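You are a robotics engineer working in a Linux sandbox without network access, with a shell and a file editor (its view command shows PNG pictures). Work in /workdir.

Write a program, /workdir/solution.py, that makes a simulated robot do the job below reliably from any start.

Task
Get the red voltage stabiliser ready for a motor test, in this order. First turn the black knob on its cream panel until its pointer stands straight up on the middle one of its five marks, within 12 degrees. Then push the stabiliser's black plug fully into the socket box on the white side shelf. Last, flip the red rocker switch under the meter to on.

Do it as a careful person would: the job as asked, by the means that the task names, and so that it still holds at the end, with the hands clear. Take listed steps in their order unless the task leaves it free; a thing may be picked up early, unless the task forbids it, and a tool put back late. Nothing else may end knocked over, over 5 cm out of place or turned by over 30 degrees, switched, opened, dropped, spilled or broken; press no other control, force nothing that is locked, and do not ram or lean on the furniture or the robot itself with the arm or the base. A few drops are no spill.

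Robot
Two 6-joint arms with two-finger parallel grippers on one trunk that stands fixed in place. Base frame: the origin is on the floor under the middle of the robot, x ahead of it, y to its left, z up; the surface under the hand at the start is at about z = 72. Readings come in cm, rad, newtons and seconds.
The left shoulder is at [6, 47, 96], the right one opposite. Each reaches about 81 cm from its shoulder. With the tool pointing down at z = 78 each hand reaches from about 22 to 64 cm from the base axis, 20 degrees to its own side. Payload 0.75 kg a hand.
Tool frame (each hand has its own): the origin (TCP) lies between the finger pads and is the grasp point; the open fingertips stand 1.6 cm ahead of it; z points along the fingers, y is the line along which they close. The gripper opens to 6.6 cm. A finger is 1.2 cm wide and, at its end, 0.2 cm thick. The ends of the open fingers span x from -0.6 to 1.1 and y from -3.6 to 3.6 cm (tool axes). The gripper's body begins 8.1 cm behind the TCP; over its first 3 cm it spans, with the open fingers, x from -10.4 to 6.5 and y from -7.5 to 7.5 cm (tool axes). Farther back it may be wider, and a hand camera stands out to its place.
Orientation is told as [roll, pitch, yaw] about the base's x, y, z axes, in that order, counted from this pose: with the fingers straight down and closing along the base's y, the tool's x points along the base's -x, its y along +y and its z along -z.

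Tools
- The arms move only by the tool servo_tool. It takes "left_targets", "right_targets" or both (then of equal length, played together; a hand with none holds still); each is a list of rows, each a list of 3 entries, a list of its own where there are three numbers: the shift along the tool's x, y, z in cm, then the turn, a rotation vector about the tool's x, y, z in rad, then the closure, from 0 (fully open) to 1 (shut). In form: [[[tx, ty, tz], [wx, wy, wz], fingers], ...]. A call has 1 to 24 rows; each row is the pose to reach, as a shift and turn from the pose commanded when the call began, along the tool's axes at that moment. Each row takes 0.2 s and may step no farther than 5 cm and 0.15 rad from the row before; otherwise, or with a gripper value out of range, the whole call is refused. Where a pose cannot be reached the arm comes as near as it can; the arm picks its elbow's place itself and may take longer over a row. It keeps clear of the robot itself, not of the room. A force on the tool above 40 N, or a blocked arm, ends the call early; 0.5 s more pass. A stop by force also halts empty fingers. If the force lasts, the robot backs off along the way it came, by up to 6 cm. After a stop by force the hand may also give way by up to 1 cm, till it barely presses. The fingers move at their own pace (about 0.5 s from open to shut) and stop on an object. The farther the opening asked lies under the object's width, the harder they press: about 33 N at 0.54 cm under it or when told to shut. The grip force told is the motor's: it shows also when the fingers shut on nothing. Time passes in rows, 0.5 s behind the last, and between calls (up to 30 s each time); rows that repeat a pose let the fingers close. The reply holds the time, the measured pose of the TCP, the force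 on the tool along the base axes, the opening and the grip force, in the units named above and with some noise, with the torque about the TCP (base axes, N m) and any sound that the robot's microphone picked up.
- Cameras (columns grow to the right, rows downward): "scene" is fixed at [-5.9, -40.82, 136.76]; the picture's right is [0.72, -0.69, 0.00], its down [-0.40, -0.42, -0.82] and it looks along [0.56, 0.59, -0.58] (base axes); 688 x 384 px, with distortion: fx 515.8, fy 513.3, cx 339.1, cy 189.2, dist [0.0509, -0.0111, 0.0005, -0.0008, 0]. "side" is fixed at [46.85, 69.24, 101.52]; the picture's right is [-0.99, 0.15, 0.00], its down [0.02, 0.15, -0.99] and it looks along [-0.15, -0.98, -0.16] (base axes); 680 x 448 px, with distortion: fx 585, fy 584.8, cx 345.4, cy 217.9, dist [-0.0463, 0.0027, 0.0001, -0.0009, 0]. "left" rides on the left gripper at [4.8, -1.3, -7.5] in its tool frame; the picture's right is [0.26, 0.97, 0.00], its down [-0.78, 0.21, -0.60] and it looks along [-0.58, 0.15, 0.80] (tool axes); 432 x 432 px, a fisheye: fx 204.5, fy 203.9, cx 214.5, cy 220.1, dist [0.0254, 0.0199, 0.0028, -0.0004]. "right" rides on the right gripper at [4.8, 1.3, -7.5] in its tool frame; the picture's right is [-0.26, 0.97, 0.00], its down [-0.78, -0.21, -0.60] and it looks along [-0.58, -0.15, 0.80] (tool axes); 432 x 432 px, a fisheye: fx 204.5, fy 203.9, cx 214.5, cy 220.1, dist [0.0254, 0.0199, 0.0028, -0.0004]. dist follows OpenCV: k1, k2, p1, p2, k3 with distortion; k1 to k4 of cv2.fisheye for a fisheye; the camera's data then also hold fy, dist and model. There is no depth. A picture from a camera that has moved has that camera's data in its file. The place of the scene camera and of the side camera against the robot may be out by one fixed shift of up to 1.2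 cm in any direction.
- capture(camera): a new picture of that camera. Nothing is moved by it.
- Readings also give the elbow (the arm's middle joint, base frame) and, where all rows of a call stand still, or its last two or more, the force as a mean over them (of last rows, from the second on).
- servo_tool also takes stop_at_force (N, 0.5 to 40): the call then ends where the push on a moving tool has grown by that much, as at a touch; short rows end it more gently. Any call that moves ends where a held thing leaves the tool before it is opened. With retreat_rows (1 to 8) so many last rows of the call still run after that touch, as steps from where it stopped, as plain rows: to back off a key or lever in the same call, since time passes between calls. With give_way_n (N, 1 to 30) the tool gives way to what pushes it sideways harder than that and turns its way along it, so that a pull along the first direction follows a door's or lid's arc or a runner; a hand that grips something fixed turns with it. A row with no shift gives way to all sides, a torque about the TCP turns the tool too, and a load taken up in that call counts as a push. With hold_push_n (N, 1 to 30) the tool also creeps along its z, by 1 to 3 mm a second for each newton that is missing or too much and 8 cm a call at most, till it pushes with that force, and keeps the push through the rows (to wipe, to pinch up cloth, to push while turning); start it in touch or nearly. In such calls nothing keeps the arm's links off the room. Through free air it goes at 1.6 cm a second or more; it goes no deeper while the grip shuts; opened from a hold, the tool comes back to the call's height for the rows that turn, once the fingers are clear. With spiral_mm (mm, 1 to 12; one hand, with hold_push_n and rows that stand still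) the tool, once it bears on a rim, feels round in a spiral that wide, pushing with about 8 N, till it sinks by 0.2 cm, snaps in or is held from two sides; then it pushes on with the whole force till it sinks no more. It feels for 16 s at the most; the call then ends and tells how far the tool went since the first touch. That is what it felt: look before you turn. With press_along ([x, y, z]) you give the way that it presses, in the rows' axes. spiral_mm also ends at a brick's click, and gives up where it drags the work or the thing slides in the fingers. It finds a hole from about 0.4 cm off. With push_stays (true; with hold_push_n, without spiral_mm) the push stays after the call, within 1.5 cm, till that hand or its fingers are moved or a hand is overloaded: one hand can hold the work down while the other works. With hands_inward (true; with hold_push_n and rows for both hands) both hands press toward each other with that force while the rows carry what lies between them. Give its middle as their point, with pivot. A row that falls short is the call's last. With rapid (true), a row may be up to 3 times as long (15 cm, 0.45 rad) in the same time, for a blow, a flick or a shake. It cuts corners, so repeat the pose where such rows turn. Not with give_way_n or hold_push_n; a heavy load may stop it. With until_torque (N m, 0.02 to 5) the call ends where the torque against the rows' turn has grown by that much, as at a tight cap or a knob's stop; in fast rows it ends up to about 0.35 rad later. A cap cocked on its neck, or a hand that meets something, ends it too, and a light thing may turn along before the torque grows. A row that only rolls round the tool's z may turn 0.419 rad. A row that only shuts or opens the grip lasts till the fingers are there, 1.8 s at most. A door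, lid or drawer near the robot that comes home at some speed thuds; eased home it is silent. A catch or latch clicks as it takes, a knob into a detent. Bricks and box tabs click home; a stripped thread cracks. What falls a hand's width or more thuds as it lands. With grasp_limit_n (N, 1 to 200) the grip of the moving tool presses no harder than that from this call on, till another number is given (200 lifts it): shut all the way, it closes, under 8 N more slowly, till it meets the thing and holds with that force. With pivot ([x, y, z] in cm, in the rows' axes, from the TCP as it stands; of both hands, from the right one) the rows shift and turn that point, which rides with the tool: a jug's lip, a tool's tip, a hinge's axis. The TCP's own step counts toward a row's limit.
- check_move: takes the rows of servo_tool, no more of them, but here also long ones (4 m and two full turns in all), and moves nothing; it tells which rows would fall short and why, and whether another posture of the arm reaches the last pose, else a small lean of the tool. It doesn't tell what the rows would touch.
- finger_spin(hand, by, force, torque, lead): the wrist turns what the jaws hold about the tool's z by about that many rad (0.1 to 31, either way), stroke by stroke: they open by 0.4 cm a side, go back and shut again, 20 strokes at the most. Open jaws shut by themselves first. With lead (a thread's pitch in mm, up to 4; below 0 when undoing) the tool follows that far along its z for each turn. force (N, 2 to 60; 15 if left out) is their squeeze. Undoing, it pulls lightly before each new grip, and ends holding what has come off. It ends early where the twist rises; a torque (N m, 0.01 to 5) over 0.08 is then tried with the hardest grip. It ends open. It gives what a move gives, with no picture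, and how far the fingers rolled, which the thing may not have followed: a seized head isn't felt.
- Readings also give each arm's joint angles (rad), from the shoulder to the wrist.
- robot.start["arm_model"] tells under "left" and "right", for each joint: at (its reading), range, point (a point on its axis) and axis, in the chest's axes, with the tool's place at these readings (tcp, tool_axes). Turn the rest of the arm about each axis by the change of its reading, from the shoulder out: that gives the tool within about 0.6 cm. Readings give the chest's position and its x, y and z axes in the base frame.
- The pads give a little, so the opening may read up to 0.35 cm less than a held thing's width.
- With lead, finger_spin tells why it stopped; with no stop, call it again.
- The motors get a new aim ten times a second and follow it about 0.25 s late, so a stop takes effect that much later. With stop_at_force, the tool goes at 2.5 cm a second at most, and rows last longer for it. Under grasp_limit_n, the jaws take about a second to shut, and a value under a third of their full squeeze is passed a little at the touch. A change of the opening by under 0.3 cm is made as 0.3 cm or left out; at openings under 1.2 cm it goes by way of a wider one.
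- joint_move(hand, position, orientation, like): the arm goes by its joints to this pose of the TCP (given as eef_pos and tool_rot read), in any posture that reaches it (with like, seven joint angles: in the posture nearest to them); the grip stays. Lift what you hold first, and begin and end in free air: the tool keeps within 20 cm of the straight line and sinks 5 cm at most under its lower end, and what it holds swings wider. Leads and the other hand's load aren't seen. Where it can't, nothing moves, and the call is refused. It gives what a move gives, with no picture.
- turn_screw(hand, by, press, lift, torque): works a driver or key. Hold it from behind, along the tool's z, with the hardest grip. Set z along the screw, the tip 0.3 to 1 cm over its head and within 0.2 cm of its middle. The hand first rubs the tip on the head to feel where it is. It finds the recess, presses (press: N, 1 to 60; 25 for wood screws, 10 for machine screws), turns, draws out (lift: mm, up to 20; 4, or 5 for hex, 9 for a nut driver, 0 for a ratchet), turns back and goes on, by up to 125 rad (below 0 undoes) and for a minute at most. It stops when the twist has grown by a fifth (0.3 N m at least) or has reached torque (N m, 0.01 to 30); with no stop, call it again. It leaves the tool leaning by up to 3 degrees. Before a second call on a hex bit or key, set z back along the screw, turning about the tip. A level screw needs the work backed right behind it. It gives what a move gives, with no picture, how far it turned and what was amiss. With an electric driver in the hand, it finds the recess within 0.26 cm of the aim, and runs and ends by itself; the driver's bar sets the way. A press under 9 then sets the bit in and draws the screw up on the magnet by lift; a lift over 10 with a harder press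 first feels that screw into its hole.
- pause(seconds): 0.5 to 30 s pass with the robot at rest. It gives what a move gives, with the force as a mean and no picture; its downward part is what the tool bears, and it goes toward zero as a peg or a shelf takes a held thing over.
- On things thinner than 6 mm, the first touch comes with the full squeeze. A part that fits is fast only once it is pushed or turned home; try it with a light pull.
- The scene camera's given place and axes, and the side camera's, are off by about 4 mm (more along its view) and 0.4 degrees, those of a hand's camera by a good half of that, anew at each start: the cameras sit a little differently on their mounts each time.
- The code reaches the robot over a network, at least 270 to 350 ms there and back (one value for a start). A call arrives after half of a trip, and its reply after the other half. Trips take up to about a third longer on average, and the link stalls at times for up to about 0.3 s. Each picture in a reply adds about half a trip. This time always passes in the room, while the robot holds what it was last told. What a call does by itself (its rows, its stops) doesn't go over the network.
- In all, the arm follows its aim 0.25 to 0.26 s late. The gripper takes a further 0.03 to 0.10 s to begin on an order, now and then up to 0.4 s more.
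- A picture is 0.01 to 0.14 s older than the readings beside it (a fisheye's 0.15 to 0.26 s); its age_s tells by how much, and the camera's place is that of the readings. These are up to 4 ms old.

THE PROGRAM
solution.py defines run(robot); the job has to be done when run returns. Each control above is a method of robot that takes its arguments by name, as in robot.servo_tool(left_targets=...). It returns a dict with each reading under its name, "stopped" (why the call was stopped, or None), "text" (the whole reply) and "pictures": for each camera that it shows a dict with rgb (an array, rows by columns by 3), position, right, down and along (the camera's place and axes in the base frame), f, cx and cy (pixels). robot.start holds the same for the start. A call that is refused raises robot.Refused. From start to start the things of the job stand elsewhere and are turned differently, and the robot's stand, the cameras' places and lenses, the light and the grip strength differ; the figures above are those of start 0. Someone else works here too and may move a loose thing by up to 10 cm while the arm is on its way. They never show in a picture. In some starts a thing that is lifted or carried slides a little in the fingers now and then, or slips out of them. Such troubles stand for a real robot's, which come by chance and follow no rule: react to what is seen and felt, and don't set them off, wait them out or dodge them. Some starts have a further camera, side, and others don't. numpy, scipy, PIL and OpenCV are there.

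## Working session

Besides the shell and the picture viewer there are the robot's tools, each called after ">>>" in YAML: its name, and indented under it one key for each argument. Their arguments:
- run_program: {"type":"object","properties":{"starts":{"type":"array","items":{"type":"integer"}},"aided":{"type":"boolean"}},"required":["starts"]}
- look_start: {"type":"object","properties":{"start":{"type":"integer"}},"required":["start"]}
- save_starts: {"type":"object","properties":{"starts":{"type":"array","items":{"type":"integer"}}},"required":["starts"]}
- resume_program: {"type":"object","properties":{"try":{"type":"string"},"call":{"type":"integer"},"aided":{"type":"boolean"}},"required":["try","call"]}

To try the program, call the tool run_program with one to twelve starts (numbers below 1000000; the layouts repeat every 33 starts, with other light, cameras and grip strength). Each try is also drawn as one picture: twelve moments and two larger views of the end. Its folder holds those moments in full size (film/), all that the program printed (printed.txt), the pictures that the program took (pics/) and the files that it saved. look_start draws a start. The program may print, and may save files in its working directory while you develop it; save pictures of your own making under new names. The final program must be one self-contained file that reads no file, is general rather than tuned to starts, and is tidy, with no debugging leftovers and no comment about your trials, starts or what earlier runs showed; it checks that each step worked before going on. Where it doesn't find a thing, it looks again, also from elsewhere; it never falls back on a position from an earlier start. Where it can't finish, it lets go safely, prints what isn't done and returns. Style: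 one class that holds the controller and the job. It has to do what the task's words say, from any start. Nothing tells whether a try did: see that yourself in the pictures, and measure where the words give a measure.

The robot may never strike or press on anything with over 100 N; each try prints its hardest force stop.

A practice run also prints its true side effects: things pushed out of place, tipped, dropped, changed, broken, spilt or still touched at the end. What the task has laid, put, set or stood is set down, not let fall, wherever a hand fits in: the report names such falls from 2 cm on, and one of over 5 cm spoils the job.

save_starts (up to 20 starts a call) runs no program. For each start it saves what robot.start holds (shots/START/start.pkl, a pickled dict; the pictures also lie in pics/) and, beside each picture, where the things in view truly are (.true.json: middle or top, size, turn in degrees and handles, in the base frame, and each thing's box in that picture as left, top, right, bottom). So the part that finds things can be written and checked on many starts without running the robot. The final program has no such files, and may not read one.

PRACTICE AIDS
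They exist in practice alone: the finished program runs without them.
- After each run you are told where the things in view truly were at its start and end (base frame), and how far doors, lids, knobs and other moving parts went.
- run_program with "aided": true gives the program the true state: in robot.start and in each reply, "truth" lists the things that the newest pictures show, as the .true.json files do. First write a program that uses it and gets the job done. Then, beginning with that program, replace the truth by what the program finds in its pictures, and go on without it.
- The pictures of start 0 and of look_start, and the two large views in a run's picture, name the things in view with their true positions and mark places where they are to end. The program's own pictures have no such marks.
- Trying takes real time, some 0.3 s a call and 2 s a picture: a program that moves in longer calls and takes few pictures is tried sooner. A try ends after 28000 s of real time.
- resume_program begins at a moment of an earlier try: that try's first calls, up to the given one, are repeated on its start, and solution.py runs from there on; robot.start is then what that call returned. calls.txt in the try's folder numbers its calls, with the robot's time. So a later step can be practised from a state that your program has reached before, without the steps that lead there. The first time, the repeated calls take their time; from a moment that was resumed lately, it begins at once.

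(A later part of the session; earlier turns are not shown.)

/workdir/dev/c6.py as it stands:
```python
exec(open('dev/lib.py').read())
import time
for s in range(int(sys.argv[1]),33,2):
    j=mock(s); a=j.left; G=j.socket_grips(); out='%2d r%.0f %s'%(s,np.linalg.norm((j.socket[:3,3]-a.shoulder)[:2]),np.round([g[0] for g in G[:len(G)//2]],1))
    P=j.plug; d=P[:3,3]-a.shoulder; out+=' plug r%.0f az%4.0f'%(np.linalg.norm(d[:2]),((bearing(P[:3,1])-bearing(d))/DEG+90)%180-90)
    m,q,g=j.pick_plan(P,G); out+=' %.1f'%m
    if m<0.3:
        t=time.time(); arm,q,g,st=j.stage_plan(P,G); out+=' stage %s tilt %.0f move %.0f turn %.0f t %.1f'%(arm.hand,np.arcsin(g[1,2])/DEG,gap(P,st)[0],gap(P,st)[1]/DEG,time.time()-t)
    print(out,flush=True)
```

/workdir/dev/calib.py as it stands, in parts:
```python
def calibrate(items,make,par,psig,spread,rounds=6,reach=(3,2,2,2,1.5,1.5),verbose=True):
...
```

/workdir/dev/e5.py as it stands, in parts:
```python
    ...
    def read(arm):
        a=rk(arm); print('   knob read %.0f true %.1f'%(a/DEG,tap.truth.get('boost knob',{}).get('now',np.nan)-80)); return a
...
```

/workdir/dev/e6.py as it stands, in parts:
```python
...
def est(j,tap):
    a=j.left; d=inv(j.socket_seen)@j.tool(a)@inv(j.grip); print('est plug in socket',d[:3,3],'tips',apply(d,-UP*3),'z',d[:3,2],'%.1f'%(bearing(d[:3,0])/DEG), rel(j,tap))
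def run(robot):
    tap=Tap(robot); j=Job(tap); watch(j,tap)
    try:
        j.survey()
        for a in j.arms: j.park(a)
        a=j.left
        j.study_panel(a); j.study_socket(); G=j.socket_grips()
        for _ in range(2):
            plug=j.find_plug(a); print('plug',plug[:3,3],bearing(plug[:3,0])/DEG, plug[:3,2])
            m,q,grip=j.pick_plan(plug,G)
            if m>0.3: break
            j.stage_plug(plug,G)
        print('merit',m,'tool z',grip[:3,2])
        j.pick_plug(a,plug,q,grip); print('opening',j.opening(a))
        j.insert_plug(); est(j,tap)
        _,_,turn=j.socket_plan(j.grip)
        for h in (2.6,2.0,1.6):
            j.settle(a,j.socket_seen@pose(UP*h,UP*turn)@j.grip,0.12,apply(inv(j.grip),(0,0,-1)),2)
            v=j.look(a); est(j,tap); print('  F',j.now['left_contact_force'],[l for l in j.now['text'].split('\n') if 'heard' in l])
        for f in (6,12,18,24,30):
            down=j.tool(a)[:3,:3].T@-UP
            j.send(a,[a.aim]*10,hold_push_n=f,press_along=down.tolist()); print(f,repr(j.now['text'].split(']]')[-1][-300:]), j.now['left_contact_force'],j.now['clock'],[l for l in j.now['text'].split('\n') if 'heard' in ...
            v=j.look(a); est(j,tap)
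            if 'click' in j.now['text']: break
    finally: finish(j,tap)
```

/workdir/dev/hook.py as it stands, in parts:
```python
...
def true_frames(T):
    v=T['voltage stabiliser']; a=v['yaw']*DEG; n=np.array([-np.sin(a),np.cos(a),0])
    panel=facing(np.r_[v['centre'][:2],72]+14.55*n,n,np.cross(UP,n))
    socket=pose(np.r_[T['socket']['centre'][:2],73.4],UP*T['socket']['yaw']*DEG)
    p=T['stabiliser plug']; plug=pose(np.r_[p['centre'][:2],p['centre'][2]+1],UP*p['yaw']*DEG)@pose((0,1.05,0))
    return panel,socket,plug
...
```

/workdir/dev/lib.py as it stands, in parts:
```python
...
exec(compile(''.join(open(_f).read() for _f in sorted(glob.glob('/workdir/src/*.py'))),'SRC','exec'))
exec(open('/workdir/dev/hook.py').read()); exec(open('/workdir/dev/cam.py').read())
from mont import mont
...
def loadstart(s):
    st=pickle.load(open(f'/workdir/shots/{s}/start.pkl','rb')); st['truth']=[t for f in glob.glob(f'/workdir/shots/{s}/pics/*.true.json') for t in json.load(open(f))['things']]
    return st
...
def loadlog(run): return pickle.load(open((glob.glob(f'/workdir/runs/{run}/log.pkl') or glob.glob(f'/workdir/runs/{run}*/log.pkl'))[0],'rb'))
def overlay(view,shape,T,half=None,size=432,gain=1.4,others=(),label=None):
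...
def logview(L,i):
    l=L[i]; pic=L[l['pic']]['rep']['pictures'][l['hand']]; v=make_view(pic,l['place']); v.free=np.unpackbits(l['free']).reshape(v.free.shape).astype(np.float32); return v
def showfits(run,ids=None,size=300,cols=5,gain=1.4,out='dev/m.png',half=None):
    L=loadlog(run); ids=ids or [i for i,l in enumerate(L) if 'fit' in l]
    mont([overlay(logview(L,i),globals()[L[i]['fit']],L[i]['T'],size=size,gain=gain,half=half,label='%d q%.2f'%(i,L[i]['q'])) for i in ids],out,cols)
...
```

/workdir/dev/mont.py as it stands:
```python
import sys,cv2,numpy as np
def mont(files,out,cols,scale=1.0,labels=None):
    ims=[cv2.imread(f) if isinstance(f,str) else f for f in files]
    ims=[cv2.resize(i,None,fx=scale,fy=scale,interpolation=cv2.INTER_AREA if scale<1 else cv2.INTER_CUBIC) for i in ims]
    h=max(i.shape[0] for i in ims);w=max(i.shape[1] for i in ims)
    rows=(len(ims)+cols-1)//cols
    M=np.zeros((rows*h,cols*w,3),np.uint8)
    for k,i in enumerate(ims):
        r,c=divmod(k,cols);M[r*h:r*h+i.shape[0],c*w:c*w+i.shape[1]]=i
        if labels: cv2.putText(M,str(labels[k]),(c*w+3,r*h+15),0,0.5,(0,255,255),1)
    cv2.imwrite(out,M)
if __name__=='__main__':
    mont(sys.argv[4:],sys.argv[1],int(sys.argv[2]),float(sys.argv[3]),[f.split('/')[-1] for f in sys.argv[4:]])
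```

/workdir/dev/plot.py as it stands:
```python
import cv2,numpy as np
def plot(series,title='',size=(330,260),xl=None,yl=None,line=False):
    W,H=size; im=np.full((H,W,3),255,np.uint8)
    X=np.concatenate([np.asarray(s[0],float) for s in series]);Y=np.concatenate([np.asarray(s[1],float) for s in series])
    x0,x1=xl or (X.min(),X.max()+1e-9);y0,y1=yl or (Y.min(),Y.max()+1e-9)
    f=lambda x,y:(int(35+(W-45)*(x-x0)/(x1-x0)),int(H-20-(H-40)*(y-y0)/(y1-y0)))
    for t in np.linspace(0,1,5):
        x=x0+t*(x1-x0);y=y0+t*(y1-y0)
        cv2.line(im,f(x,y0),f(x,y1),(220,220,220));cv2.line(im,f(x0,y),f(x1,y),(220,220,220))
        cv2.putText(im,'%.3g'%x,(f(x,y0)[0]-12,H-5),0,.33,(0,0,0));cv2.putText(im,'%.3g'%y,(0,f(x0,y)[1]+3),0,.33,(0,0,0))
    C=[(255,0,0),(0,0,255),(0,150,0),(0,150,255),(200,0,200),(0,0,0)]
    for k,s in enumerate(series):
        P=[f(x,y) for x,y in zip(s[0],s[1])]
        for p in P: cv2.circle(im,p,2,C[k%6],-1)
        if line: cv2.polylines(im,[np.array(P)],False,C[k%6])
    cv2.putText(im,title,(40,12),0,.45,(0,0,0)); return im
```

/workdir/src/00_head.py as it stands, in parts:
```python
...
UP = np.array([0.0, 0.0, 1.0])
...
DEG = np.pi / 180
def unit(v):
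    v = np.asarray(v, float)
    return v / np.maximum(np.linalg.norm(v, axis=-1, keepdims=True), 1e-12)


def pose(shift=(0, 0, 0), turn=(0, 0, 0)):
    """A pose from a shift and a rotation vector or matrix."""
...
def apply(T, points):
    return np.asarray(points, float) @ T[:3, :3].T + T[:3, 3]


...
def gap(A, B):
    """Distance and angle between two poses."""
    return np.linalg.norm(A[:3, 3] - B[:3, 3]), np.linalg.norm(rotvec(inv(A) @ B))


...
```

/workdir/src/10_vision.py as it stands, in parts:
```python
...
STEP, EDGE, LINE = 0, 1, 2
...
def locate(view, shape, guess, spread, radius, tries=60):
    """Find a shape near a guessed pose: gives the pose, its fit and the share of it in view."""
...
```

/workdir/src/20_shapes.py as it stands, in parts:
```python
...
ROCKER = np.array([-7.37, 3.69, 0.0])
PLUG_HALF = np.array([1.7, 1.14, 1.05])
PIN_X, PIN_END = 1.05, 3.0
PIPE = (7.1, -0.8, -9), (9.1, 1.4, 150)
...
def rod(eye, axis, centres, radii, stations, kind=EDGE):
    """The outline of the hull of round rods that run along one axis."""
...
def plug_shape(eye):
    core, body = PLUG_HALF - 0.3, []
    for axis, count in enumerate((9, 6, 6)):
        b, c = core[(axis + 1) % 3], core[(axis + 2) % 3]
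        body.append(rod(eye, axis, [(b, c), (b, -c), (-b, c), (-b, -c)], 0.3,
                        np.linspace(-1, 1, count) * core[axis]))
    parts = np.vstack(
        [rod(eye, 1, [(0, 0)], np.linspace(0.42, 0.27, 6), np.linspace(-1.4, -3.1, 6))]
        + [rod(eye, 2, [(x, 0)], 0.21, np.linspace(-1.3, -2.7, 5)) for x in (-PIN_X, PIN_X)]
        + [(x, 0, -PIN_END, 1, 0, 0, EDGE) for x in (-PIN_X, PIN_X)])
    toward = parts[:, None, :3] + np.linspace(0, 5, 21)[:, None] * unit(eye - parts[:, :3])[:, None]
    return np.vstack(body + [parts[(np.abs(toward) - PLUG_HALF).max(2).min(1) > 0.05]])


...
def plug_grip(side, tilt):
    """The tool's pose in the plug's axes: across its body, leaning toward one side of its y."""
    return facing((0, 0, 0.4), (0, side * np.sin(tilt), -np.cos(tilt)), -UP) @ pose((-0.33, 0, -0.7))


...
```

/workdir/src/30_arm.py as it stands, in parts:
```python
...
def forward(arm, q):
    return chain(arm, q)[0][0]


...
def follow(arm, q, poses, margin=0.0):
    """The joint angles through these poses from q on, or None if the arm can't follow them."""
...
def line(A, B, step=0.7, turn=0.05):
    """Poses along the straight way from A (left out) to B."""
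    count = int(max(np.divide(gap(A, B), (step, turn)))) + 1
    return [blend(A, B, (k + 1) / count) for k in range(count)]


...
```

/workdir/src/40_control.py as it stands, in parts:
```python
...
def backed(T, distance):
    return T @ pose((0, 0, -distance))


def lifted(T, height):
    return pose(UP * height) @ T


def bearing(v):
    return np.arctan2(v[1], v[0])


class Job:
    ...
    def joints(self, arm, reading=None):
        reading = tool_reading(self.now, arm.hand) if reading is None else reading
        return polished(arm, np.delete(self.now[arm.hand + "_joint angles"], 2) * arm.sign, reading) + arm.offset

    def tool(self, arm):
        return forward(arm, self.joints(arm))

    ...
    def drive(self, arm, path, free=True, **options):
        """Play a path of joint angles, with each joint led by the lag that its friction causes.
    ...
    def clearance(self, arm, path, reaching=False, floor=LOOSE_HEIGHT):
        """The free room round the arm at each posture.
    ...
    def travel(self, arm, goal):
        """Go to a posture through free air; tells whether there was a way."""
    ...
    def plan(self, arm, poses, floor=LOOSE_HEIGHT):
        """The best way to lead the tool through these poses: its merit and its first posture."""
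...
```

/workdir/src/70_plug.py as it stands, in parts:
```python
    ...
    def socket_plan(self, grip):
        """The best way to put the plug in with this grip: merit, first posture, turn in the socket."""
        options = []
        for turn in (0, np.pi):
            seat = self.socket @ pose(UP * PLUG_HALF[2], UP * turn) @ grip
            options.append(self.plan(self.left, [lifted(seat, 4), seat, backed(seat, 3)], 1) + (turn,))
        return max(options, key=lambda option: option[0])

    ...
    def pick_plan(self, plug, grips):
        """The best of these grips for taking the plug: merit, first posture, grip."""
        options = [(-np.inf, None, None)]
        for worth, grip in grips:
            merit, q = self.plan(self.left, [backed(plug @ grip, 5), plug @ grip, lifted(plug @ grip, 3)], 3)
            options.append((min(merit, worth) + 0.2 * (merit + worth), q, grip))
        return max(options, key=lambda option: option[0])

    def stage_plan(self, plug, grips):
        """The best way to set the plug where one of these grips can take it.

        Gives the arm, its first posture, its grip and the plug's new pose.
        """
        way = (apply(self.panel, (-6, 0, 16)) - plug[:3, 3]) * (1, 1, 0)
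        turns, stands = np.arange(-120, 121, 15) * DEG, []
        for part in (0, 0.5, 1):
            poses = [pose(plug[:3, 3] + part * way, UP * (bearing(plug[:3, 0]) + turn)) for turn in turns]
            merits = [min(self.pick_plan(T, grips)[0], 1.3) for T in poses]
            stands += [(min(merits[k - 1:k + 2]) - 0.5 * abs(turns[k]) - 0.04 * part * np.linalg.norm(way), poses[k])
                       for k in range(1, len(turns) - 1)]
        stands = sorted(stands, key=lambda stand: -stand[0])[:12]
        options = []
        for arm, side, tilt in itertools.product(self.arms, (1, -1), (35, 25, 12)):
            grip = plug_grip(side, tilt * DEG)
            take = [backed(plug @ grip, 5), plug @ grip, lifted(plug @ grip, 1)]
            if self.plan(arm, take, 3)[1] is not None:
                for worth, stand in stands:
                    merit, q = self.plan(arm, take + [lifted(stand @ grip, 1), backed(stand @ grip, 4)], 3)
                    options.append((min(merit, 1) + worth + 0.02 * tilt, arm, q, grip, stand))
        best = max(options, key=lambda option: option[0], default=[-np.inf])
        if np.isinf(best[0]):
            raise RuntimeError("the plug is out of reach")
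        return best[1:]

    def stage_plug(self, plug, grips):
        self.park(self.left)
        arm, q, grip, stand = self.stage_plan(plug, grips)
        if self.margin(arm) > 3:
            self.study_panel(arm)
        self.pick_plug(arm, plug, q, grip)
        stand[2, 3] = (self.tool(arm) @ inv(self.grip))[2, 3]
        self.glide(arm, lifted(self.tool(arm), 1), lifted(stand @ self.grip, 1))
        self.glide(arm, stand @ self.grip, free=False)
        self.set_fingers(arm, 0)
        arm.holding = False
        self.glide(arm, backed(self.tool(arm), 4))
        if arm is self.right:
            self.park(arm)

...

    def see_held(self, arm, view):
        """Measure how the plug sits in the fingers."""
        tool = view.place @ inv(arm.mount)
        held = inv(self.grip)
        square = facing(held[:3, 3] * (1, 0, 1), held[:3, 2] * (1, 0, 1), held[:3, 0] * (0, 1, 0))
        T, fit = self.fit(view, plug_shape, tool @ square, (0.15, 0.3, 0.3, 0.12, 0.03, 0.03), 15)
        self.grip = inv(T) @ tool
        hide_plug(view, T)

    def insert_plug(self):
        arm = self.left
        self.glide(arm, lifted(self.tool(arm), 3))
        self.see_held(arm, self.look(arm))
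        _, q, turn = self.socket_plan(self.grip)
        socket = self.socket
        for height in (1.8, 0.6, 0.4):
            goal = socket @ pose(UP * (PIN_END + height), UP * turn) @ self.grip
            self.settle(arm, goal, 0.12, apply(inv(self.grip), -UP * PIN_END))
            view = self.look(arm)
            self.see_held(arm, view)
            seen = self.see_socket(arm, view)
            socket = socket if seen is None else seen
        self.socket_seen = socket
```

View /workdir/dev/m.png

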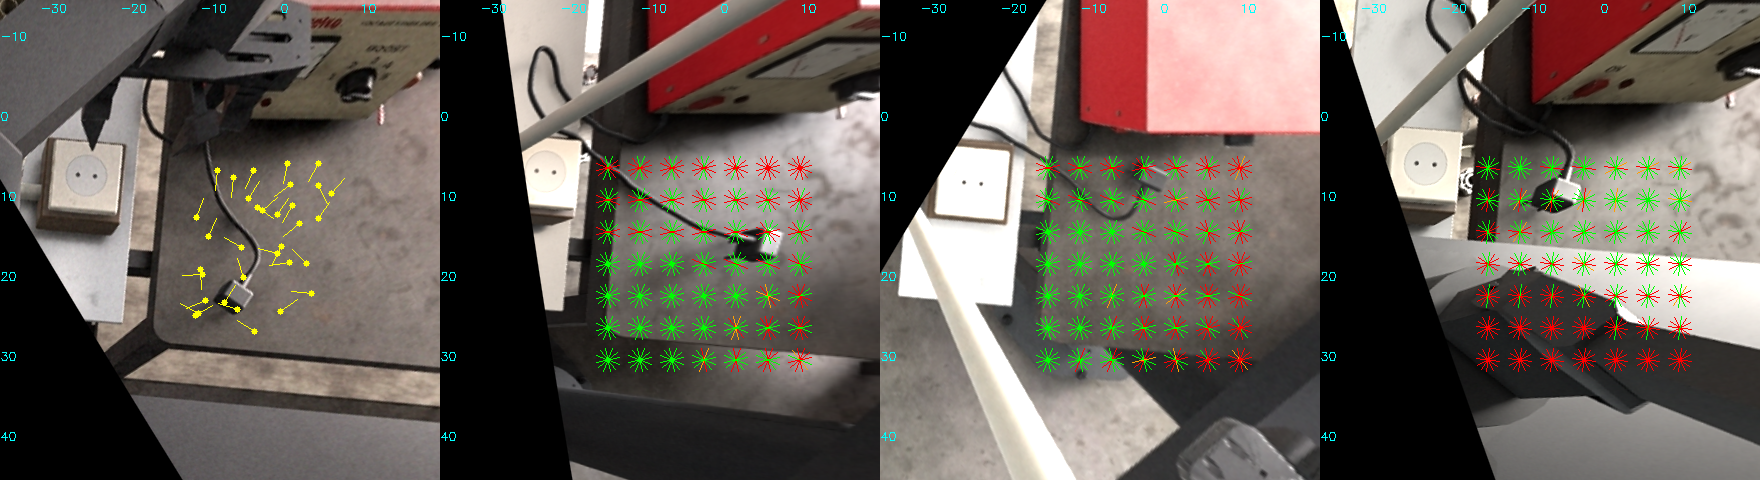

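```bash
cd /workdir; cat > dev/c10.py <<'EOF'
exec(open('dev/lib.py').read()); exec(open('dev/calib.py').read())
def make(p,I=None):
    hx,hy,hz,r,pe,pr,px,cz,c0,c1,py=p
    H=np.array([hx,hy,hz])
    def shape(eye):
        core, body = H - r, []
        for axis, count in enumerate((9, 6, 6)):
            b, c = core[(axis + 1) % 3], core[(axis + 2) % 3]
            body.append(rod(eye, axis, [(b, c), (b, -c), (-b, c), (-b, -c)], r, np.linspace(-1, 1, count) * core[axis]))
        parts = np.vstack(
            [rod(eye, 1, [(cz, 0)], np.linspace(c0, c1, 6), np.linspace(-1.4, -3.1, 6))]
            + [rod(eye, 2, [(x, py)], pr, np.linspace(-1.4, -2.7, 5)) for x in (-px, px)]
            + [(x+d, py+.1*np.sign(eye[1]), -pe, 1, 0, 0, EDGE) for x in (-px, px) for d in (-.03,0,.03)])
        toward = parts[:, None, :3] + np.linspace(0, 5, 21)[:, None] * unit(eye - parts[:, :3])[:, None]
        return np.vstack(body + [parts[(np.abs(toward) - H).max(2).min(1) > 0.05]])
    return shape
items=[]
for run,ids,held in (('010_start2',(19,22,25),(30,35,41,45)),('011_start3',(19,29,33,45,49,52),()),('011_start1',(),(31,))):
    L=loadlog(run)
    for i in ids+held:
        T=L[i]['T']
        if i in ids: T=pose(T[:3,3],UP*bearing(T[:3,0]))
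        items.append(dict(view=logview(L,i),T=T,prior=T,spread=[.6,.6,.6,.015,.015,.1] if i in ids else [.6,.6,.6,.1,.05,.05]))
if __name__=='__main__':
  for hz,pe in ((1.05,3.0),(1.2,2.85)):
    par=[1.7,1.14,hz,.3,pe,.21,1.05,0,.42,.27,0]
    for I in items:
        I['T']=locate(I['view'],make(par),I['prior'],I['spread'],8)[0]
    par,sd=calibrate(items,make,par,[.005,.2,.2,.1,.3,.05,.1,.3,.1,.1,.2],None,rounds=8,verbose=False)
    print(par.round(3),sd.round(3),np.round([I['q'] for I in items],2))
  mont([overlay(I['view'],make(par),I['T'],size=300) for I in items],'dev/m.png',5)
EOF
time python dev/c10.py
```

```text
[ 1.7   1.16  1.11  0.34  2.95  0.17  1.07  0.04  0.41  0.25 -0.01] [0.01 0.01 0.02 0.06 0.04 0.01 0.01 0.04 0.02 0.02 0.03] [0.76 0.77 0.65 0.78 0.83 0.82 0.8  0.77 0.71 0.66 0.68 0.59 0.73 0.62]
[ 1.7   1.19  1.21  0.39  2.86  0.17  1.07  0.01  0.39  0.26 -0.01] [0.01 0.01 0.02 0.05 0.03 0.01 0.01 0.04 0.02 0.02 0.03] [0.83 0.88 0.77 0.93 0.93 0.9  0.88 0.79 0.68 0.64 0.66 0.67 0.71 0.67]
real	0m19.668s
user	0m18.825s
sys	0m1.007s
```

View /workdir/dev/m.png

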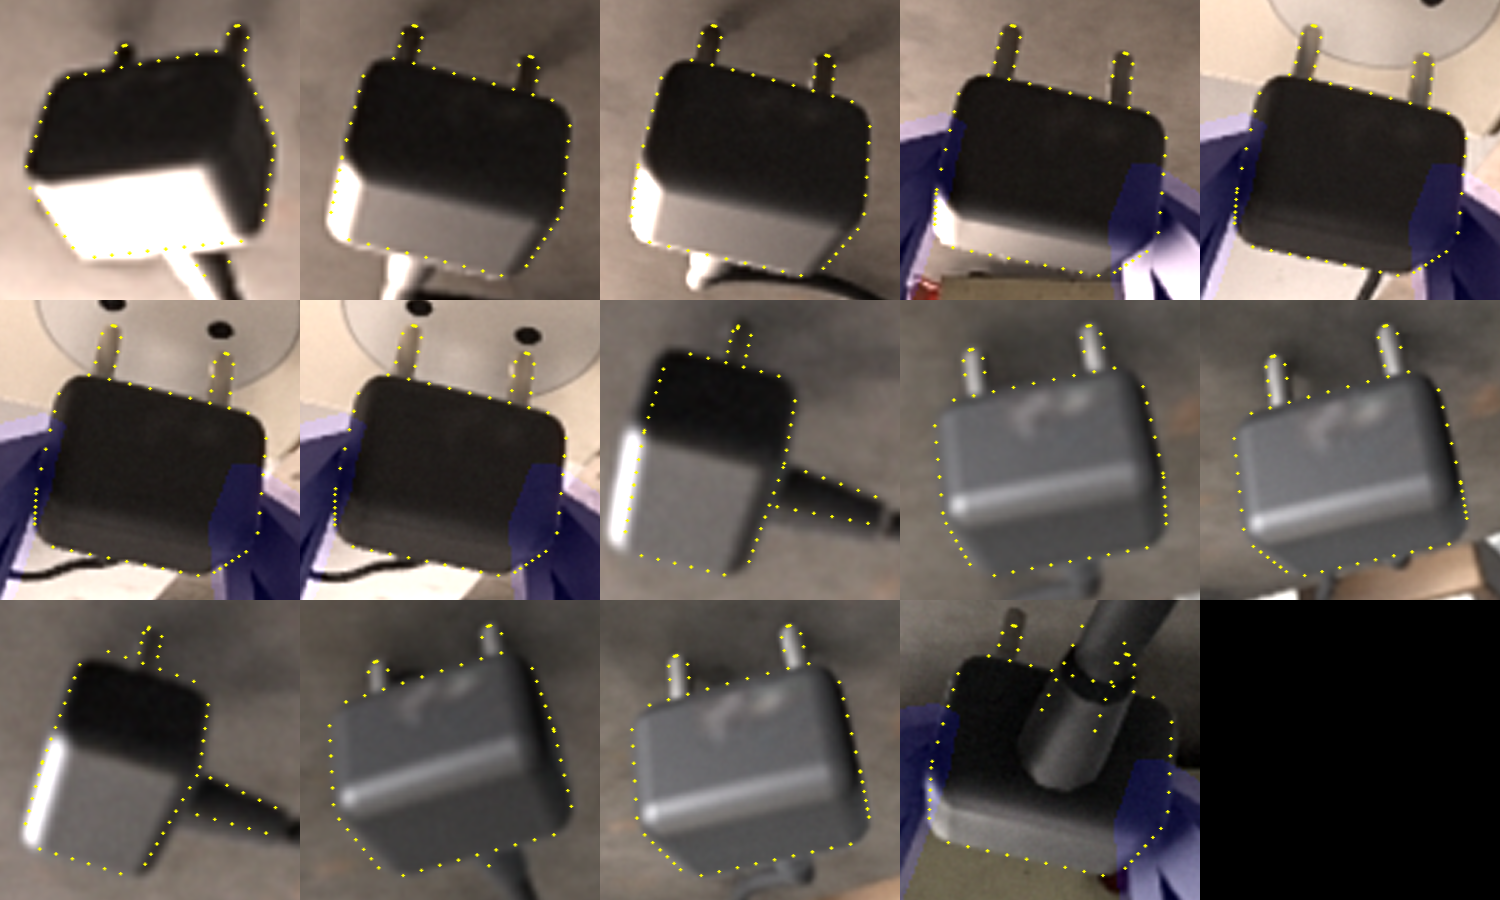

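```bash
cd /workdir; python - <<'EOF'
import re
s=open('src/20_shapes.py').read()
s=s.replace("PLUG_HALF = np.array([1.7, 1.14, 1.05])","PLUG_HALF = np.array([1.7, 1.2, 1.2])").replace("PIN_X, PIN_END = 1.05, 3.0","PIN_X, PIN_END = 1.05, 2.8")
s=s.replace("core, body = PLUG_HALF - 0.3, []","core, body = PLUG_HALF - 0.4, []").replace("(-b, -c)], 0.3,","(-b, -c)], 0.4,")
s=s.replace("np.linspace(0.42, 0.27, 6), np.linspace(-1.4, -3.1, 6))","np.linspace(0.4, 0.26, 6), np.linspace(-1.4, -3.1, 6))")
s=s.replace("0.21, np.linspace(-1.3, -2.7, 5))","0.175, np.linspace(-1.4, -2.65, 5))")
s=s.replace("+ [(x, 0, -PIN_END, 1, 0, 0, EDGE) for x in (-PIN_X, PIN_X)])","+ [(x + d, 0.15 * np.sign(eye[1]), -PIN_END, 1, 0, 0, EDGE) for x in (-PIN_X, PIN_X) for d in (-0.04, 0.04)])")
open('src/20_shapes.py','w').write(s)
s=open('dev/hook.py').read().replace("p['centre'][2]+1]","p['centre'][2]+.8]"); open('dev/hook.py','w').write(s)
s=open('src/70_plug.py').read()
a=s.index('    def stage_plan'); b=s.index('    def stage_plug')
s=s[:a]+'''    def stage_plan(self, plug, grips):
        """The best way to set the plug where one of these grips can take it, however it turns.

        Gives the arm, its first posture, its grip and the plug's new pose.
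        """
        heading, stands = bearing(plug[:3, 0]), []
        for x, z in itertools.product((-9, -5, -1), (9, 14, 19, 23)):
            place = np.r_[apply(self.panel, (x, 0, z))[:2], plug[2, 3]]
            good = [self.pick_plan(pose(place, UP * (heading + turn * DEG)), grips)[0] > 0.5
                    for turn in range(-90, 90, 20)]
            worth = np.average(good, weights=np.hanning(11)[1:-1] + 0.3) * 10 - 0.1 * gap(plug, pose(place))[0]
            stands += [(worth - 0.02 * abs(turn), pose(place, UP * (heading + turn * DEG))) for turn in (0, 25, -25)]
        stands = sorted(stands, key=lambda stand: -stand[0])[:18]
        options = []
        for arm, side, tilt in itertools.product(self.arms, (1, -1), (35, 25, 12)):
            grip = plug_grip(side, tilt * DEG)
            take = [backed(plug @ grip, 5), plug @ grip, lifted(plug @ grip, 1)]
            if self.plan(arm, take, 3)[1] is not None:
                for worth, stand in stands:
                    merit, q = self.plan(arm, take + [lifted(stand @ grip, 1), backed(stand @ grip, 4)], 3)
                    options.append((min(merit, 1) + worth + 0.02 * tilt, arm, q, grip, stand))
        best = max(options, key=lambda option: option[0], default=[-np.inf])
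        if np.isinf(best[0]):
            raise RuntimeError("the plug is out of reach")
        return best[1:]

'''+s[b:]
s=s.replace('''        _, q, turn = self.socket_plan(self.grip)
        socket = self.socket
''','''        _, q, turn = self.socket_plan(self.grip)
        if q is None or not self.carry(arm, q):
            raise RuntimeError("there is no way to the socket with this grip")
        socket = self.socket
''').replace("for height in (1.8, 0.6, 0.4):","for height in (1.5, 0.5, 0.4):")
s=s.replace('''    def see_held(''','''    def carry(self, arm, q):
        """Take what the hand holds to a posture, straight if the arm can do that."""
        path = follow(arm, self.joints(arm), line(self.tool(arm), forward(arm, q), 1.5, 0.08), 0.03)
        if path is None or np.abs(path[-1] - q).max() > 0.1 or self.clearance(arm, path, floor=0).min() < 0.5:
            return self.travel(arm, q)
        return self.drive(arm, path)

    def see_held(''')
open('src/70_plug.py','w').write(s)
s=open('dev/e6.py').read().replace("apply(d,-UP*3)","apply(d,-UP*2.8)").replace("(2.6,2.0,1.6)","(2.4,1.8,1.5)"); open('dev/e6.py','w').write(s)
EOF
python - <<'EOF'
exec(open('/workdir/dev/lib.py').read())
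print([(s,[(t['tilt'],t['centre'][2]) for t in loadstart(s)['truth'] if t['name']=='stabiliser plug'][0]) for s in range(33)])
EOF
python dev/c6.py 1 | grep stage; dev/build.sh e6
```

```text
[(0, (2, 74.0)), (1, (1, 74.0)), (2, (1, 74.0)), (3, (0, 74.0)), (4, (2, 74.0)), (5, (1, 74.0)), (6, (1, 74.0)), (7, (1, 74.0)), (8, (0, 74.0)), (9, (1, 74.0)), (10, (0, 74.0)), (11, (0, 74.0)), (12, (1, 74.0)), (13, (1, 74.0)), (14, (2, 74.0)), (15, (5, 73.9)), (16, (0, 74.0)), (17, (1, 74.0)), (18, (9, 73.9)), (19, (0, 74.0)), (20, (10, 73.8)), (21, (3, 74.1)), (22, (2, 74.0)), (23, (1, 74.0)), (24, (1, 74.0)), (25, (0, 74.0)), (26, (1, 74.0)), (27, (1, 74.0)), (28, (2, 74.0)), (29, (1, 74.0)), (30, (0, 74.0)), (31, (0, 74.0)), (32, (1, 74.0))]
 3 r66 [ 0.6 -0.3  1.5  1.3] plug r59 az  90 -inf stage right tilt -35 move 2 turn 0 t 3.1
17 r26 [0.7 0.3 0.2] plug r30 az  29 -inf stage left tilt -12 move 10 turn 25 t 4.5
23 r60 [ 0.9  0.6  0.6 -0.1] plug r60 az  73 -inf stage right tilt 35 move 4 turn 0 t 4.0
29 r60 [ 0.9  0.6  0.6 -0.1] plug r65 az  51 -inf stage right tilt 35 move 11 turn 0 t 3.6
```

>>> run_program:
  starts: [3,1]
  aided: true

```text
start 3: the program ran to its end; ended at 168 s after 76 calls; force stops 3, the hardest at 40 N; side effects: stabiliser plug is still touched; picture: runs/012_start3/film.png
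truly, at the start (base frame, cm): boost knob middle [47.6, -16.1, 79.6], turned to 0.0 degrees (shut 0.0, open 160.0); stabiliser plug middle [39.3, -1.9, 74.0], turned 123.0 degrees; socket middle [60.8, 9.9, 72.5], turned 45.0 degrees; stabiliser switch middle [55.4, -7.5, 75.6], turned to -12.0 degrees (shut -12.0, open 12.0); voltage stabiliser middle [62.2, -22.8, 80.6], turned 50.0 degrees; purple slot pick middle [48.0, -26.6, 73.0], turned 140.0 degrees; bearing cup middle [45.5, -34.5, 72.8], turned 45.0 degrees; wooden tool handle middle [51.8, -32.6, 73.3], turned 146.0 degrees; stabiliser cord middle [59.9, 0.6, 72.3]; insulation film square middle [28.8, -35.8, 72.0], its own corners [[30.2, -36.8, 72.0], [29.8, -34.5, 72.0], [27.4, -34.9, 72.0], [27.8, -37.2, 72.0]], 100% lying open; insulation film square middle [30.9, -39.1, 72.0], its own corners [[31.1, -40.8, 72.0], [32.6, -39.0, 72.0], [30.8, -37.4, 72.0], [29.2, -39.2, 72.0]], 100% lying open; steel pin middle [48.6, -40.5, 72.1], turned 45.0 degrees; insulation film square middle [26.2, -38.4, 72.0], its own corners [[27.3, -39.7, 72.0], [27.6, -37.4, 72.0], [25.2, -37.1, 72.0], [24.9, -39.4, 72.0]], 100% lying open; insulation film square middle [28.4, -41.6, 72.0], its own corners [[28.0, -43.3, 72.0], [30.0, -42.1, 72.0], [28.7, -40.0, 72.0], [26.7, -41.2, 72.0]], 100% lying open; insulation film square middle [23.7, -40.9, 72.0], its own corners [[24.3, -42.5, 72.0], [25.3, -40.4, 72.0], [23.1, -39.4, 72.0], [22.1, -41.5, 72.0]], 100% lying open; capacitor with a cream lead middle [59.3, -37.6, 73.5], turned 146.0 degrees
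truly, at the end (base frame, cm): boost knob middle [47.6, -16.1, 79.6], turned to 0.0 degrees (shut 0.0, open 160.0); stabiliser plug middle [61.5, 9.2, 73.9], turned 46.0 degrees; socket middle [60.8, 9.9, 72.5], turned 45.0 degrees; stabiliser switch middle [55.4, -7.5, 75.6], turned to -12.0 degrees (shut -12.0, open 12.0); stabiliser cord middle [67.5, -5.7, 70.6]; insulation film square middle [26.2, -38.4, 72.0], its own corners [[27.3, -39.7, 72.0], [27.6, -37.4, 72.0], [25.2, -37.1, 72.0], [24.9, -39.4, 72.0]], 100% lying open; insulation film square middle [28.8, -35.8, 72.0], its own corners [[30.2, -36.8, 72.0], [29.8, -34.5, 72.0], [27.4, -34.9, 72.0], [27.8, -37.2, 72.0]], 100% lying open; insulation film square middle [23.7, -40.9, 72.0], its own corners [[24.3, -42.5, 72.0], [25.3, -40.4, 72.0], [23.1, -39.4, 72.0], [22.1, -41.5, 72.0]], 100% lying open; insulation film square middle [28.4, -41.6, 72.0], its own corners [[28.0, -43.3, 72.0], [30.0, -42.1, 72.0], [28.7, -40.0, 72.0], [26.7, -41.2, 72.0]], 100% lying open; insulation film square middle [30.9, -39.1, 72.0], its own corners [[31.1, -40.8, 72.0], [32.6, -39.0, 72.0], [30.8, -37.4, 72.0], [29.2, -39.2, 72.0]], 100% lying open; voltage stabiliser middle [62.2, -22.8, 80.6], turned 50.0 degrees; insulation film square middle [25.8, -44.2, 72.0], its own corners [[25.0, -45.7, 72.0], [27.2, -45.1, 72.0], [26.6, -42.7, 72.0], [24.4, -43.3, 72.0]], 100% lying open; ball bearing middle [21.2, -45.7, 72.5], turned 45.0 degrees; ball bearing middle [19.1, -49.5, 72.5], turned 45.0 degrees; bearing cup middle [45.5, -34.5, 72.8], turned 45.0 degrees; fibre slot wedge middle [17.7, -55.2, 72.1], turned 35.0 degrees
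truly, parts that move: boost knob turns from 0 (shut) to 160 (open) degrees: 0 at the start, 0 to 0 on the way, 0 at the end; stabiliser switch turns from -12 (shut) to 12 (open) degrees: -12 at the start, -12 to -12 on the way, -12 at the end; voltmeter needle turns from 0 (shut) to 90 (open) degrees: -0 at the start, -0 to -0 on the way, -0 at the end
in socket [-0.02  0.2   2.6 ] yaw 1.0
  F [-11.6, 5.9, 0.1] []
est plug in socket [-0.06  0.1   1.66] tips [-0.1   0.09 -1.14] z [0.01 0.   1.  ] 0.4 true plug in socket [-0.02  0.34  1.8 ] yaw 1.0
  F [-17.9, 9.3, 7.3] []
est plug in socket [-0.01 -0.04  1.47] tips [-0.03 -0.05 -1.33] z [0.01 0.   1.  ] 0.2 true plug in socket [-0.02  0.2   1.6 ] yaw 1.0
  F [-15.7, 9.0, 7.6] []
6 '' [-13.3, 8.1, 11.6] 157.2 []
est plug in socket [ 0.06 -0.26  1.18] tips [ 0.03 -0.3  -1.62] z [0.01 0.01 1.  ] 0.2 true plug in socket [ 0.07 -0.01  1.4 ] yaw -0.0
12 '' [-22.5, 12.9, 17.7] 160.7 []
est plug in socket [ 0.05 -0.38  1.17] tips [ 0.02 -0.43 -1.63] z [0.01 0.02 1.  ] 0.5 true plug in socket [-0.02 -0.08  1.4 ] yaw 1.0
   [call 71 servo_tool stopped: stopped in row 4 (left hand): the force on the tool passed its limit at 40 N (the readings are from after the stop); the commanded pose is now the measured one]
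18 '\nheard: snap\nstops so far: 1, the hardest at 40 N\nstopped in row 4 (left hand): the force on the tool passed its limit at 40 N (the readings are from after the stop); the commanded pose is now the measured one' [-10.9, 6.7, 5.5] 162.8 ['heard: snap']
est plug in socket [ 0.04 -0.33  1.12] tips [ 0.   -0.36 -1.68] z [0.01 0.01 1.  ] 0.2 true plug in socket [ 0.05 -0.01  1.3 ] yaw 1.0
   [call 73 servo_tool stopped: stopped in row 4 (left hand): the force on the tool passed its limit at 40 N (the readings are from after the stop); the commanded pose is now the measured one]
24 '\nstops so far: 2, the hardest at 40 N\nstopped in row 4 (left hand): the force on the tool passed its limit at 40 N (the readings are from after the stop); the commanded pose is now the measured one' [-8.5, 4.3, 4.5] 165.1 []
est plug in socket [ 0.02 -0.32  1.01] tips [-0.03 -0.35 -1.79] z [0.02 0.01 1.  ] -0.2 true plug in socket [-0.02  0.06  1.3 ] yaw 1.0
   [call 75 servo_tool stopped: stopped in row 4 (left hand): the force on the tool passed its limit at 40 N (the readings are from after the stop); the commanded pose is now the measured one]
30 '\nstops so far: 3, the hardest at 40 N\nstopped in row 4 (left hand): the force on the tool passed its limit at 40 N (the readings are from after the stop); the commanded pose is now the measured one' [-6.7, 2.6, 1.0] 167.2 []
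est plug in socket [ 0.01 -0.37  0.94] tips [-0.05 -0.41 -1.86] z [0.02 0.02 1.  ] -0.4 true plug in socket [-0.02  0.06  1.3 ] yaw 1.0
offsets [ 0.7  0.4 -1.  -2.4 -0.4 -2. ] [ 1.  -0.  -0.3 -3.1 -0.7  0.7]

start 1: the program ran to its end; ended at 111 s after 59 calls; force stops 2, the hardest at 40 N; side effects: stabiliser plug is still touched; picture: runs/012_start1/film.png
truly, at the start (base frame, cm): boost knob middle [40.5, -16.1, 79.6], turned to 0.0 degrees (shut 0.0, open 160.0); stabiliser plug middle [40.8, -5.9, 74.0], turned -155.0 degrees; socket middle [53.7, 9.9, 72.5], turned 45.0 degrees; stabiliser switch middle [48.4, -7.6, 75.6], turned to -12.0 degrees (shut -12.0, open 12.0); voltage stabiliser middle [55.1, -22.8, 80.6], turned 50.0 degrees; purple slot pick middle [40.9, -26.6, 73.0], turned 140.0 degrees; bearing cup middle [38.4, -34.5, 72.8], turned 45.0 degrees; wooden tool handle middle [44.7, -32.6, 73.3], turned 146.0 degrees; stabiliser cord middle [54.0, 0.1, 71.3]; insulation film square middle [21.7, -35.9, 72.0], its own corners [[23.1, -36.8, 72.0], [22.7, -34.5, 72.0], [20.3, -34.9, 72.0], [20.7, -37.2, 72.0]], 100% lying open; insulation film square middle [23.8, -39.1, 72.0], its own corners [[24.0, -40.8, 72.0], [25.5, -39.0, 72.0], [23.7, -37.5, 72.0], [22.2, -39.2, 72.0]], 100% lying open; insulation film square middle [19.2, -38.4, 72.0], its own corners [[20.2, -39.7, 72.0], [20.5, -37.4, 72.0], [18.1, -37.1, 72.0], [17.8, -39.4, 72.0]], 100% lying open; insulation film square middle [21.3, -41.7, 72.0], its own corners [[20.9, -43.3, 72.0], [22.9, -42.1, 72.0], [21.6, -40.0, 72.0], [19.7, -41.2, 72.0]], 100% lying open; insulation film square middle [16.6, -40.9, 72.0], its own corners [[17.2, -42.5,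 72.0], [18.2, -40.4, 72.0], [16.0, -39.4, 72.0], [15.0, -41.5, 72.0]], 100% lying open
truly, at the end (base frame, cm): boost knob middle [40.5, -16.1, 79.6], turned to 0.0 degrees (shut 0.0, open 160.0); stabiliser plug middle [53.1, 10.6, 73.9], turned -137.0 degrees; socket middle [53.7, 9.9, 72.5], turned 45.0 degrees; stabiliser switch middle [48.4, -7.6, 75.6], turned to -12.0 degrees (shut -12.0, open 12.0); stabiliser cord middle [58.9, 2.7, 71.8]; insulation film square middle [23.8, -39.1, 72.0], its own corners [[24.0, -40.8, 72.0], [25.5, -39.0, 72.0], [23.7, -37.5, 72.0], [22.2, -39.2, 72.0]], 100% lying open; voltage stabiliser middle [55.1, -22.8, 80.6], turned 50.0 degrees; insulation film square middle [21.7, -35.9, 72.0], its own corners [[23.1, -36.8, 72.0], [22.7, -34.5, 72.0], [20.3, -34.9, 72.0], [20.7, -37.2, 72.0]], 100% lying open; insulation film square middle [21.3, -41.7, 72.0], its own corners [[20.9, -43.3, 72.0], [22.9, -42.1, 72.0], [21.6, -40.0, 72.0], [19.7, -41.2, 72.0]], 100% lying open; insulation film square middle [19.2, -38.4, 72.0], its own corners [[20.2, -39.7, 72.0], [20.5, -37.4, 72.0], [18.1, -37.1, 72.0], [17.8, -39.4, 72.0]], 100% lying open; bearing cup middle [38.4, -34.5, 72.8], turned 45.0 degrees; insulation film square middle [18.7, -44.2, 72.0], its own corners [[17.9, -45.7, 72.0], [20.2, -45.1, 72.0], [19.5, -42.7, 72.0], [17.3, -43.3, 72.0]], 100% lying open; insulation film square middle [16.6, -40.9, 72.0], its own corners [[17.2, -42.5, 72.0], [18.2, -40.4, 72.0], [16.0, -39.4, 72.0], [15.0, -41.5, 72.0]], 100% lying open; ball bearing middle [14.1, -45.7, 72.5], turned 45.0 degrees; small motor rotor middle [41.4, -47.9, 74.0], turned 107.0 degrees; wooden tool handle middle [44.7, -32.6, 73.3], turned 146.0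 degrees
truly, parts that move: boost knob turns from 0 (shut) to 160 (open) degrees: 0 at the start, 0 to 0 on the way, 0 at the end; stabiliser switch turns from -12 (shut) to 12 (open) degrees: -12 at the start, -12 to -12 on the way, -12 at the end; voltmeter needle turns from 0 (shut) to 90 (open) degrees: -0 at the start, -0 to -0 on the way, -0 at the end
-0.4  0.2]
   fit#52 plug q=0.69 moved [ 0.06 -0.04  0.02] [-1.4  1.3  2.3]
   fit#53 socket q=0.69 moved [0.06 0.21 0.32] [-0.  -3.6  0.2]
est plug in socket [ 0.14 -0.09  2.89] tips [ 0.02 -0.02  0.1 ] z [ 0.04 -0.02  1.  ] -178.4 true plug in socket [0.14 0.08 3.4 ] yaw -180.0
est plug in socket [-0.16  0.05  2.4 ] tips [-0.19  0.05 -0.4 ] z [0.01 0.   1.  ] -179.9 true plug in socket [-0.11  0.15  2.8 ] yaw 178.0
  F [-14.0, 9.1, 5.6] []
est plug in socket [0.04 0.09 1.71] tips [ 0.02  0.08 -1.09] z [0.01 0.   1.  ] -179.9 true plug in socket [0.1  0.22 2.2 ] yaw 178.0
  F [-7.0, 2.5, 5.6] []
est plug in socket [-0.1  -0.01  1.48] tips [-0.11 -0.01 -1.32] z [0. 0. 1.] 180.0 true plug in socket [0.03 0.15 1.9 ] yaw 178.0
  F [-12.9, 8.1, 7.4] []
6 '' [-8.2, 7.2, 10.0] 98.5 []
est plug in socket [-0.13 -0.37  0.96] tips [-0.15 -0.41 -1.84] z [0.01 0.01 1.  ] -180.0 true plug in socket [ 0.03 -0.27  1.4 ] yaw 178.0
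12 '\nheard: snap' [-18.8, 13.6, 21.9] 101.9 ['heard: snap']
est plug in socket [-0.13 -0.43  0.76] tips [-0.17 -0.48 -2.04] z [0.02 0.02 1.  ] -179.4 true plug in socket [ 0.03 -0.13  1.3 ] yaw 178.0
18 '' [-17.9, 13.6, 24.0] 105.4 []
est plug in socket [-0.12 -0.47  0.75] tips [-0.17 -0.52 -2.05] z [0.02 0.02 1.  ] -179.6 true plug in socket [ 0.03 -0.13  1.3 ] yaw 178.0
   [call 56 servo_tool stopped: stopped in row 5 (left hand): the force on the tool passed its limit at 40 N (the readings are from after the stop); the commanded pose is now the measured one]
24 '\nstops so far: 1, the hardest at 40 N\nstopped in row 5 (left hand): the force on the tool passed its limit at 40 N (the readings are from after the stop); the commanded pose is now the measured one' [-0.7, 1.7, 6.7] 107.6 []
est plug in socket [-0.11 -0.52  0.69] tips [-0.16 -0.59 -2.11] z [0.02 0.03 1.  ] -179.7 true plug in socket [ 0.03 -0.13  1.3 ] yaw 178.0
   [call 58 servo_tool stopped: stopped in row 5 (left hand): the force on the tool passed its limit at 40 N (the readings are from after the stop); the commanded pose is now the measured one]
30 '\nstops so far: 2, the hardest at 40 N\nstopped in row 5 (left hand): the force on the tool passed its limit at 40 N (the readings are from after the stop); the commanded pose is now the measured one' [-0.5, 0.1, 0.0] 110.0 []
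est plug in socket [-0.15 -0.8   0.44] tips [-0.22 -0.92 -2.35] z [0.03 0.04 1.  ] -179.6 true plug in socket [ 0.03 -0.13  1.3 ] yaw 178.0
offsets [-0.   0.5 -0.5  1.6  1.3  0.3] [ 0. -0.  0.  0. -0.  0.]
```

```bash
cd /workdir; grep -n "fit#\|est\|plug \[" runs/012_start1/printed.txt | sed -n 5,19p; python - <<'EOF'
exec(open('/workdir/dev/lib.py').read())
L=loadlog('012_start1'); ids=[i for i,l in enumerate(L) if 'fit' in l]
showfits('012_start1',ids[5:8]+ids[-6:-4]+ids[-2:]+[ids[4]],size=400,cols=4,half=85)
EOF
```

```text
7:   fit#19 plug q=0.70 moved [ 0.  0. -0.] [ 0.   0.5 -0.1]
8:plug [41.29 -6.46 75.02] -153.11194532413677 [-0.01 -0.03  1.  ]
11:   fit#22 plug q=0.63 moved [-0.16  0.08 -0.11] [-2.3 -0.3 -0. ]
12:   fit#26 plug q=0.64 moved [ 0.03 -0.12  0.05] [ 3.8 -0.3 -2. ]
15:   fit#31 plug q=0.72 moved [-0.06 -0.01 -0.04] [-0.9 -1.  -0.8]
16:   fit#37 plug q=0.70 moved [ 0.02  0.03 -0.05] [-0.5  0.4  1.9]
17:   fit#38 socket q=0.70 moved [ 0.17  0.05 -0.  ] [-0.3 -0.7  0.3]
18:   fit#46 plug q=0.65 moved [-0.01  0.03 -0.02] [0.5 0.  0.7]
19:   fit#47 socket q=0.71 moved [ 0.11  0.05 -0.04] [-0.  -0.4  0.2]
20:   fit#52 plug q=0.69 moved [ 0.06 -0.04  0.02] [-1.4  1.3  2.3]
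21:   fit#53 socket q=0.69 moved [0.06 0.21 0.32] [-0.  -3.6  0.2]
22:est plug in socket [ 0.14 -0.09  2.89] tips [ 0.02 -0.02  0.1 ] z [ 0.04 -0.02  1.  ] -178.4 true plug in socket [0.14 0.08 3.4 ] yaw -180.0
23:est plug in socket [-0.16  0.05  2.4 ] tips [-0.19  0.05 -0.4 ] z [0.01 0.   1.  ] -179.9 true plug in socket [-0.11  0.15  2.8 ] yaw 178.0
25:est plug in socket [0.04 0.09 1.71] tips [ 0.02  0.08 -1.09] z [0.01 0.   1.  ] -179.9 true plug in socket [0.1  0.22 2.2 ] yaw 178.0
27:est plug in socket [-0.1  -0.01  1.48] tips [-0.11 -0.01 -1.32] z [0. 0. 1.] 180.0 true plug in socket [0.03 0.15 1.9 ] yaw 178.0
```

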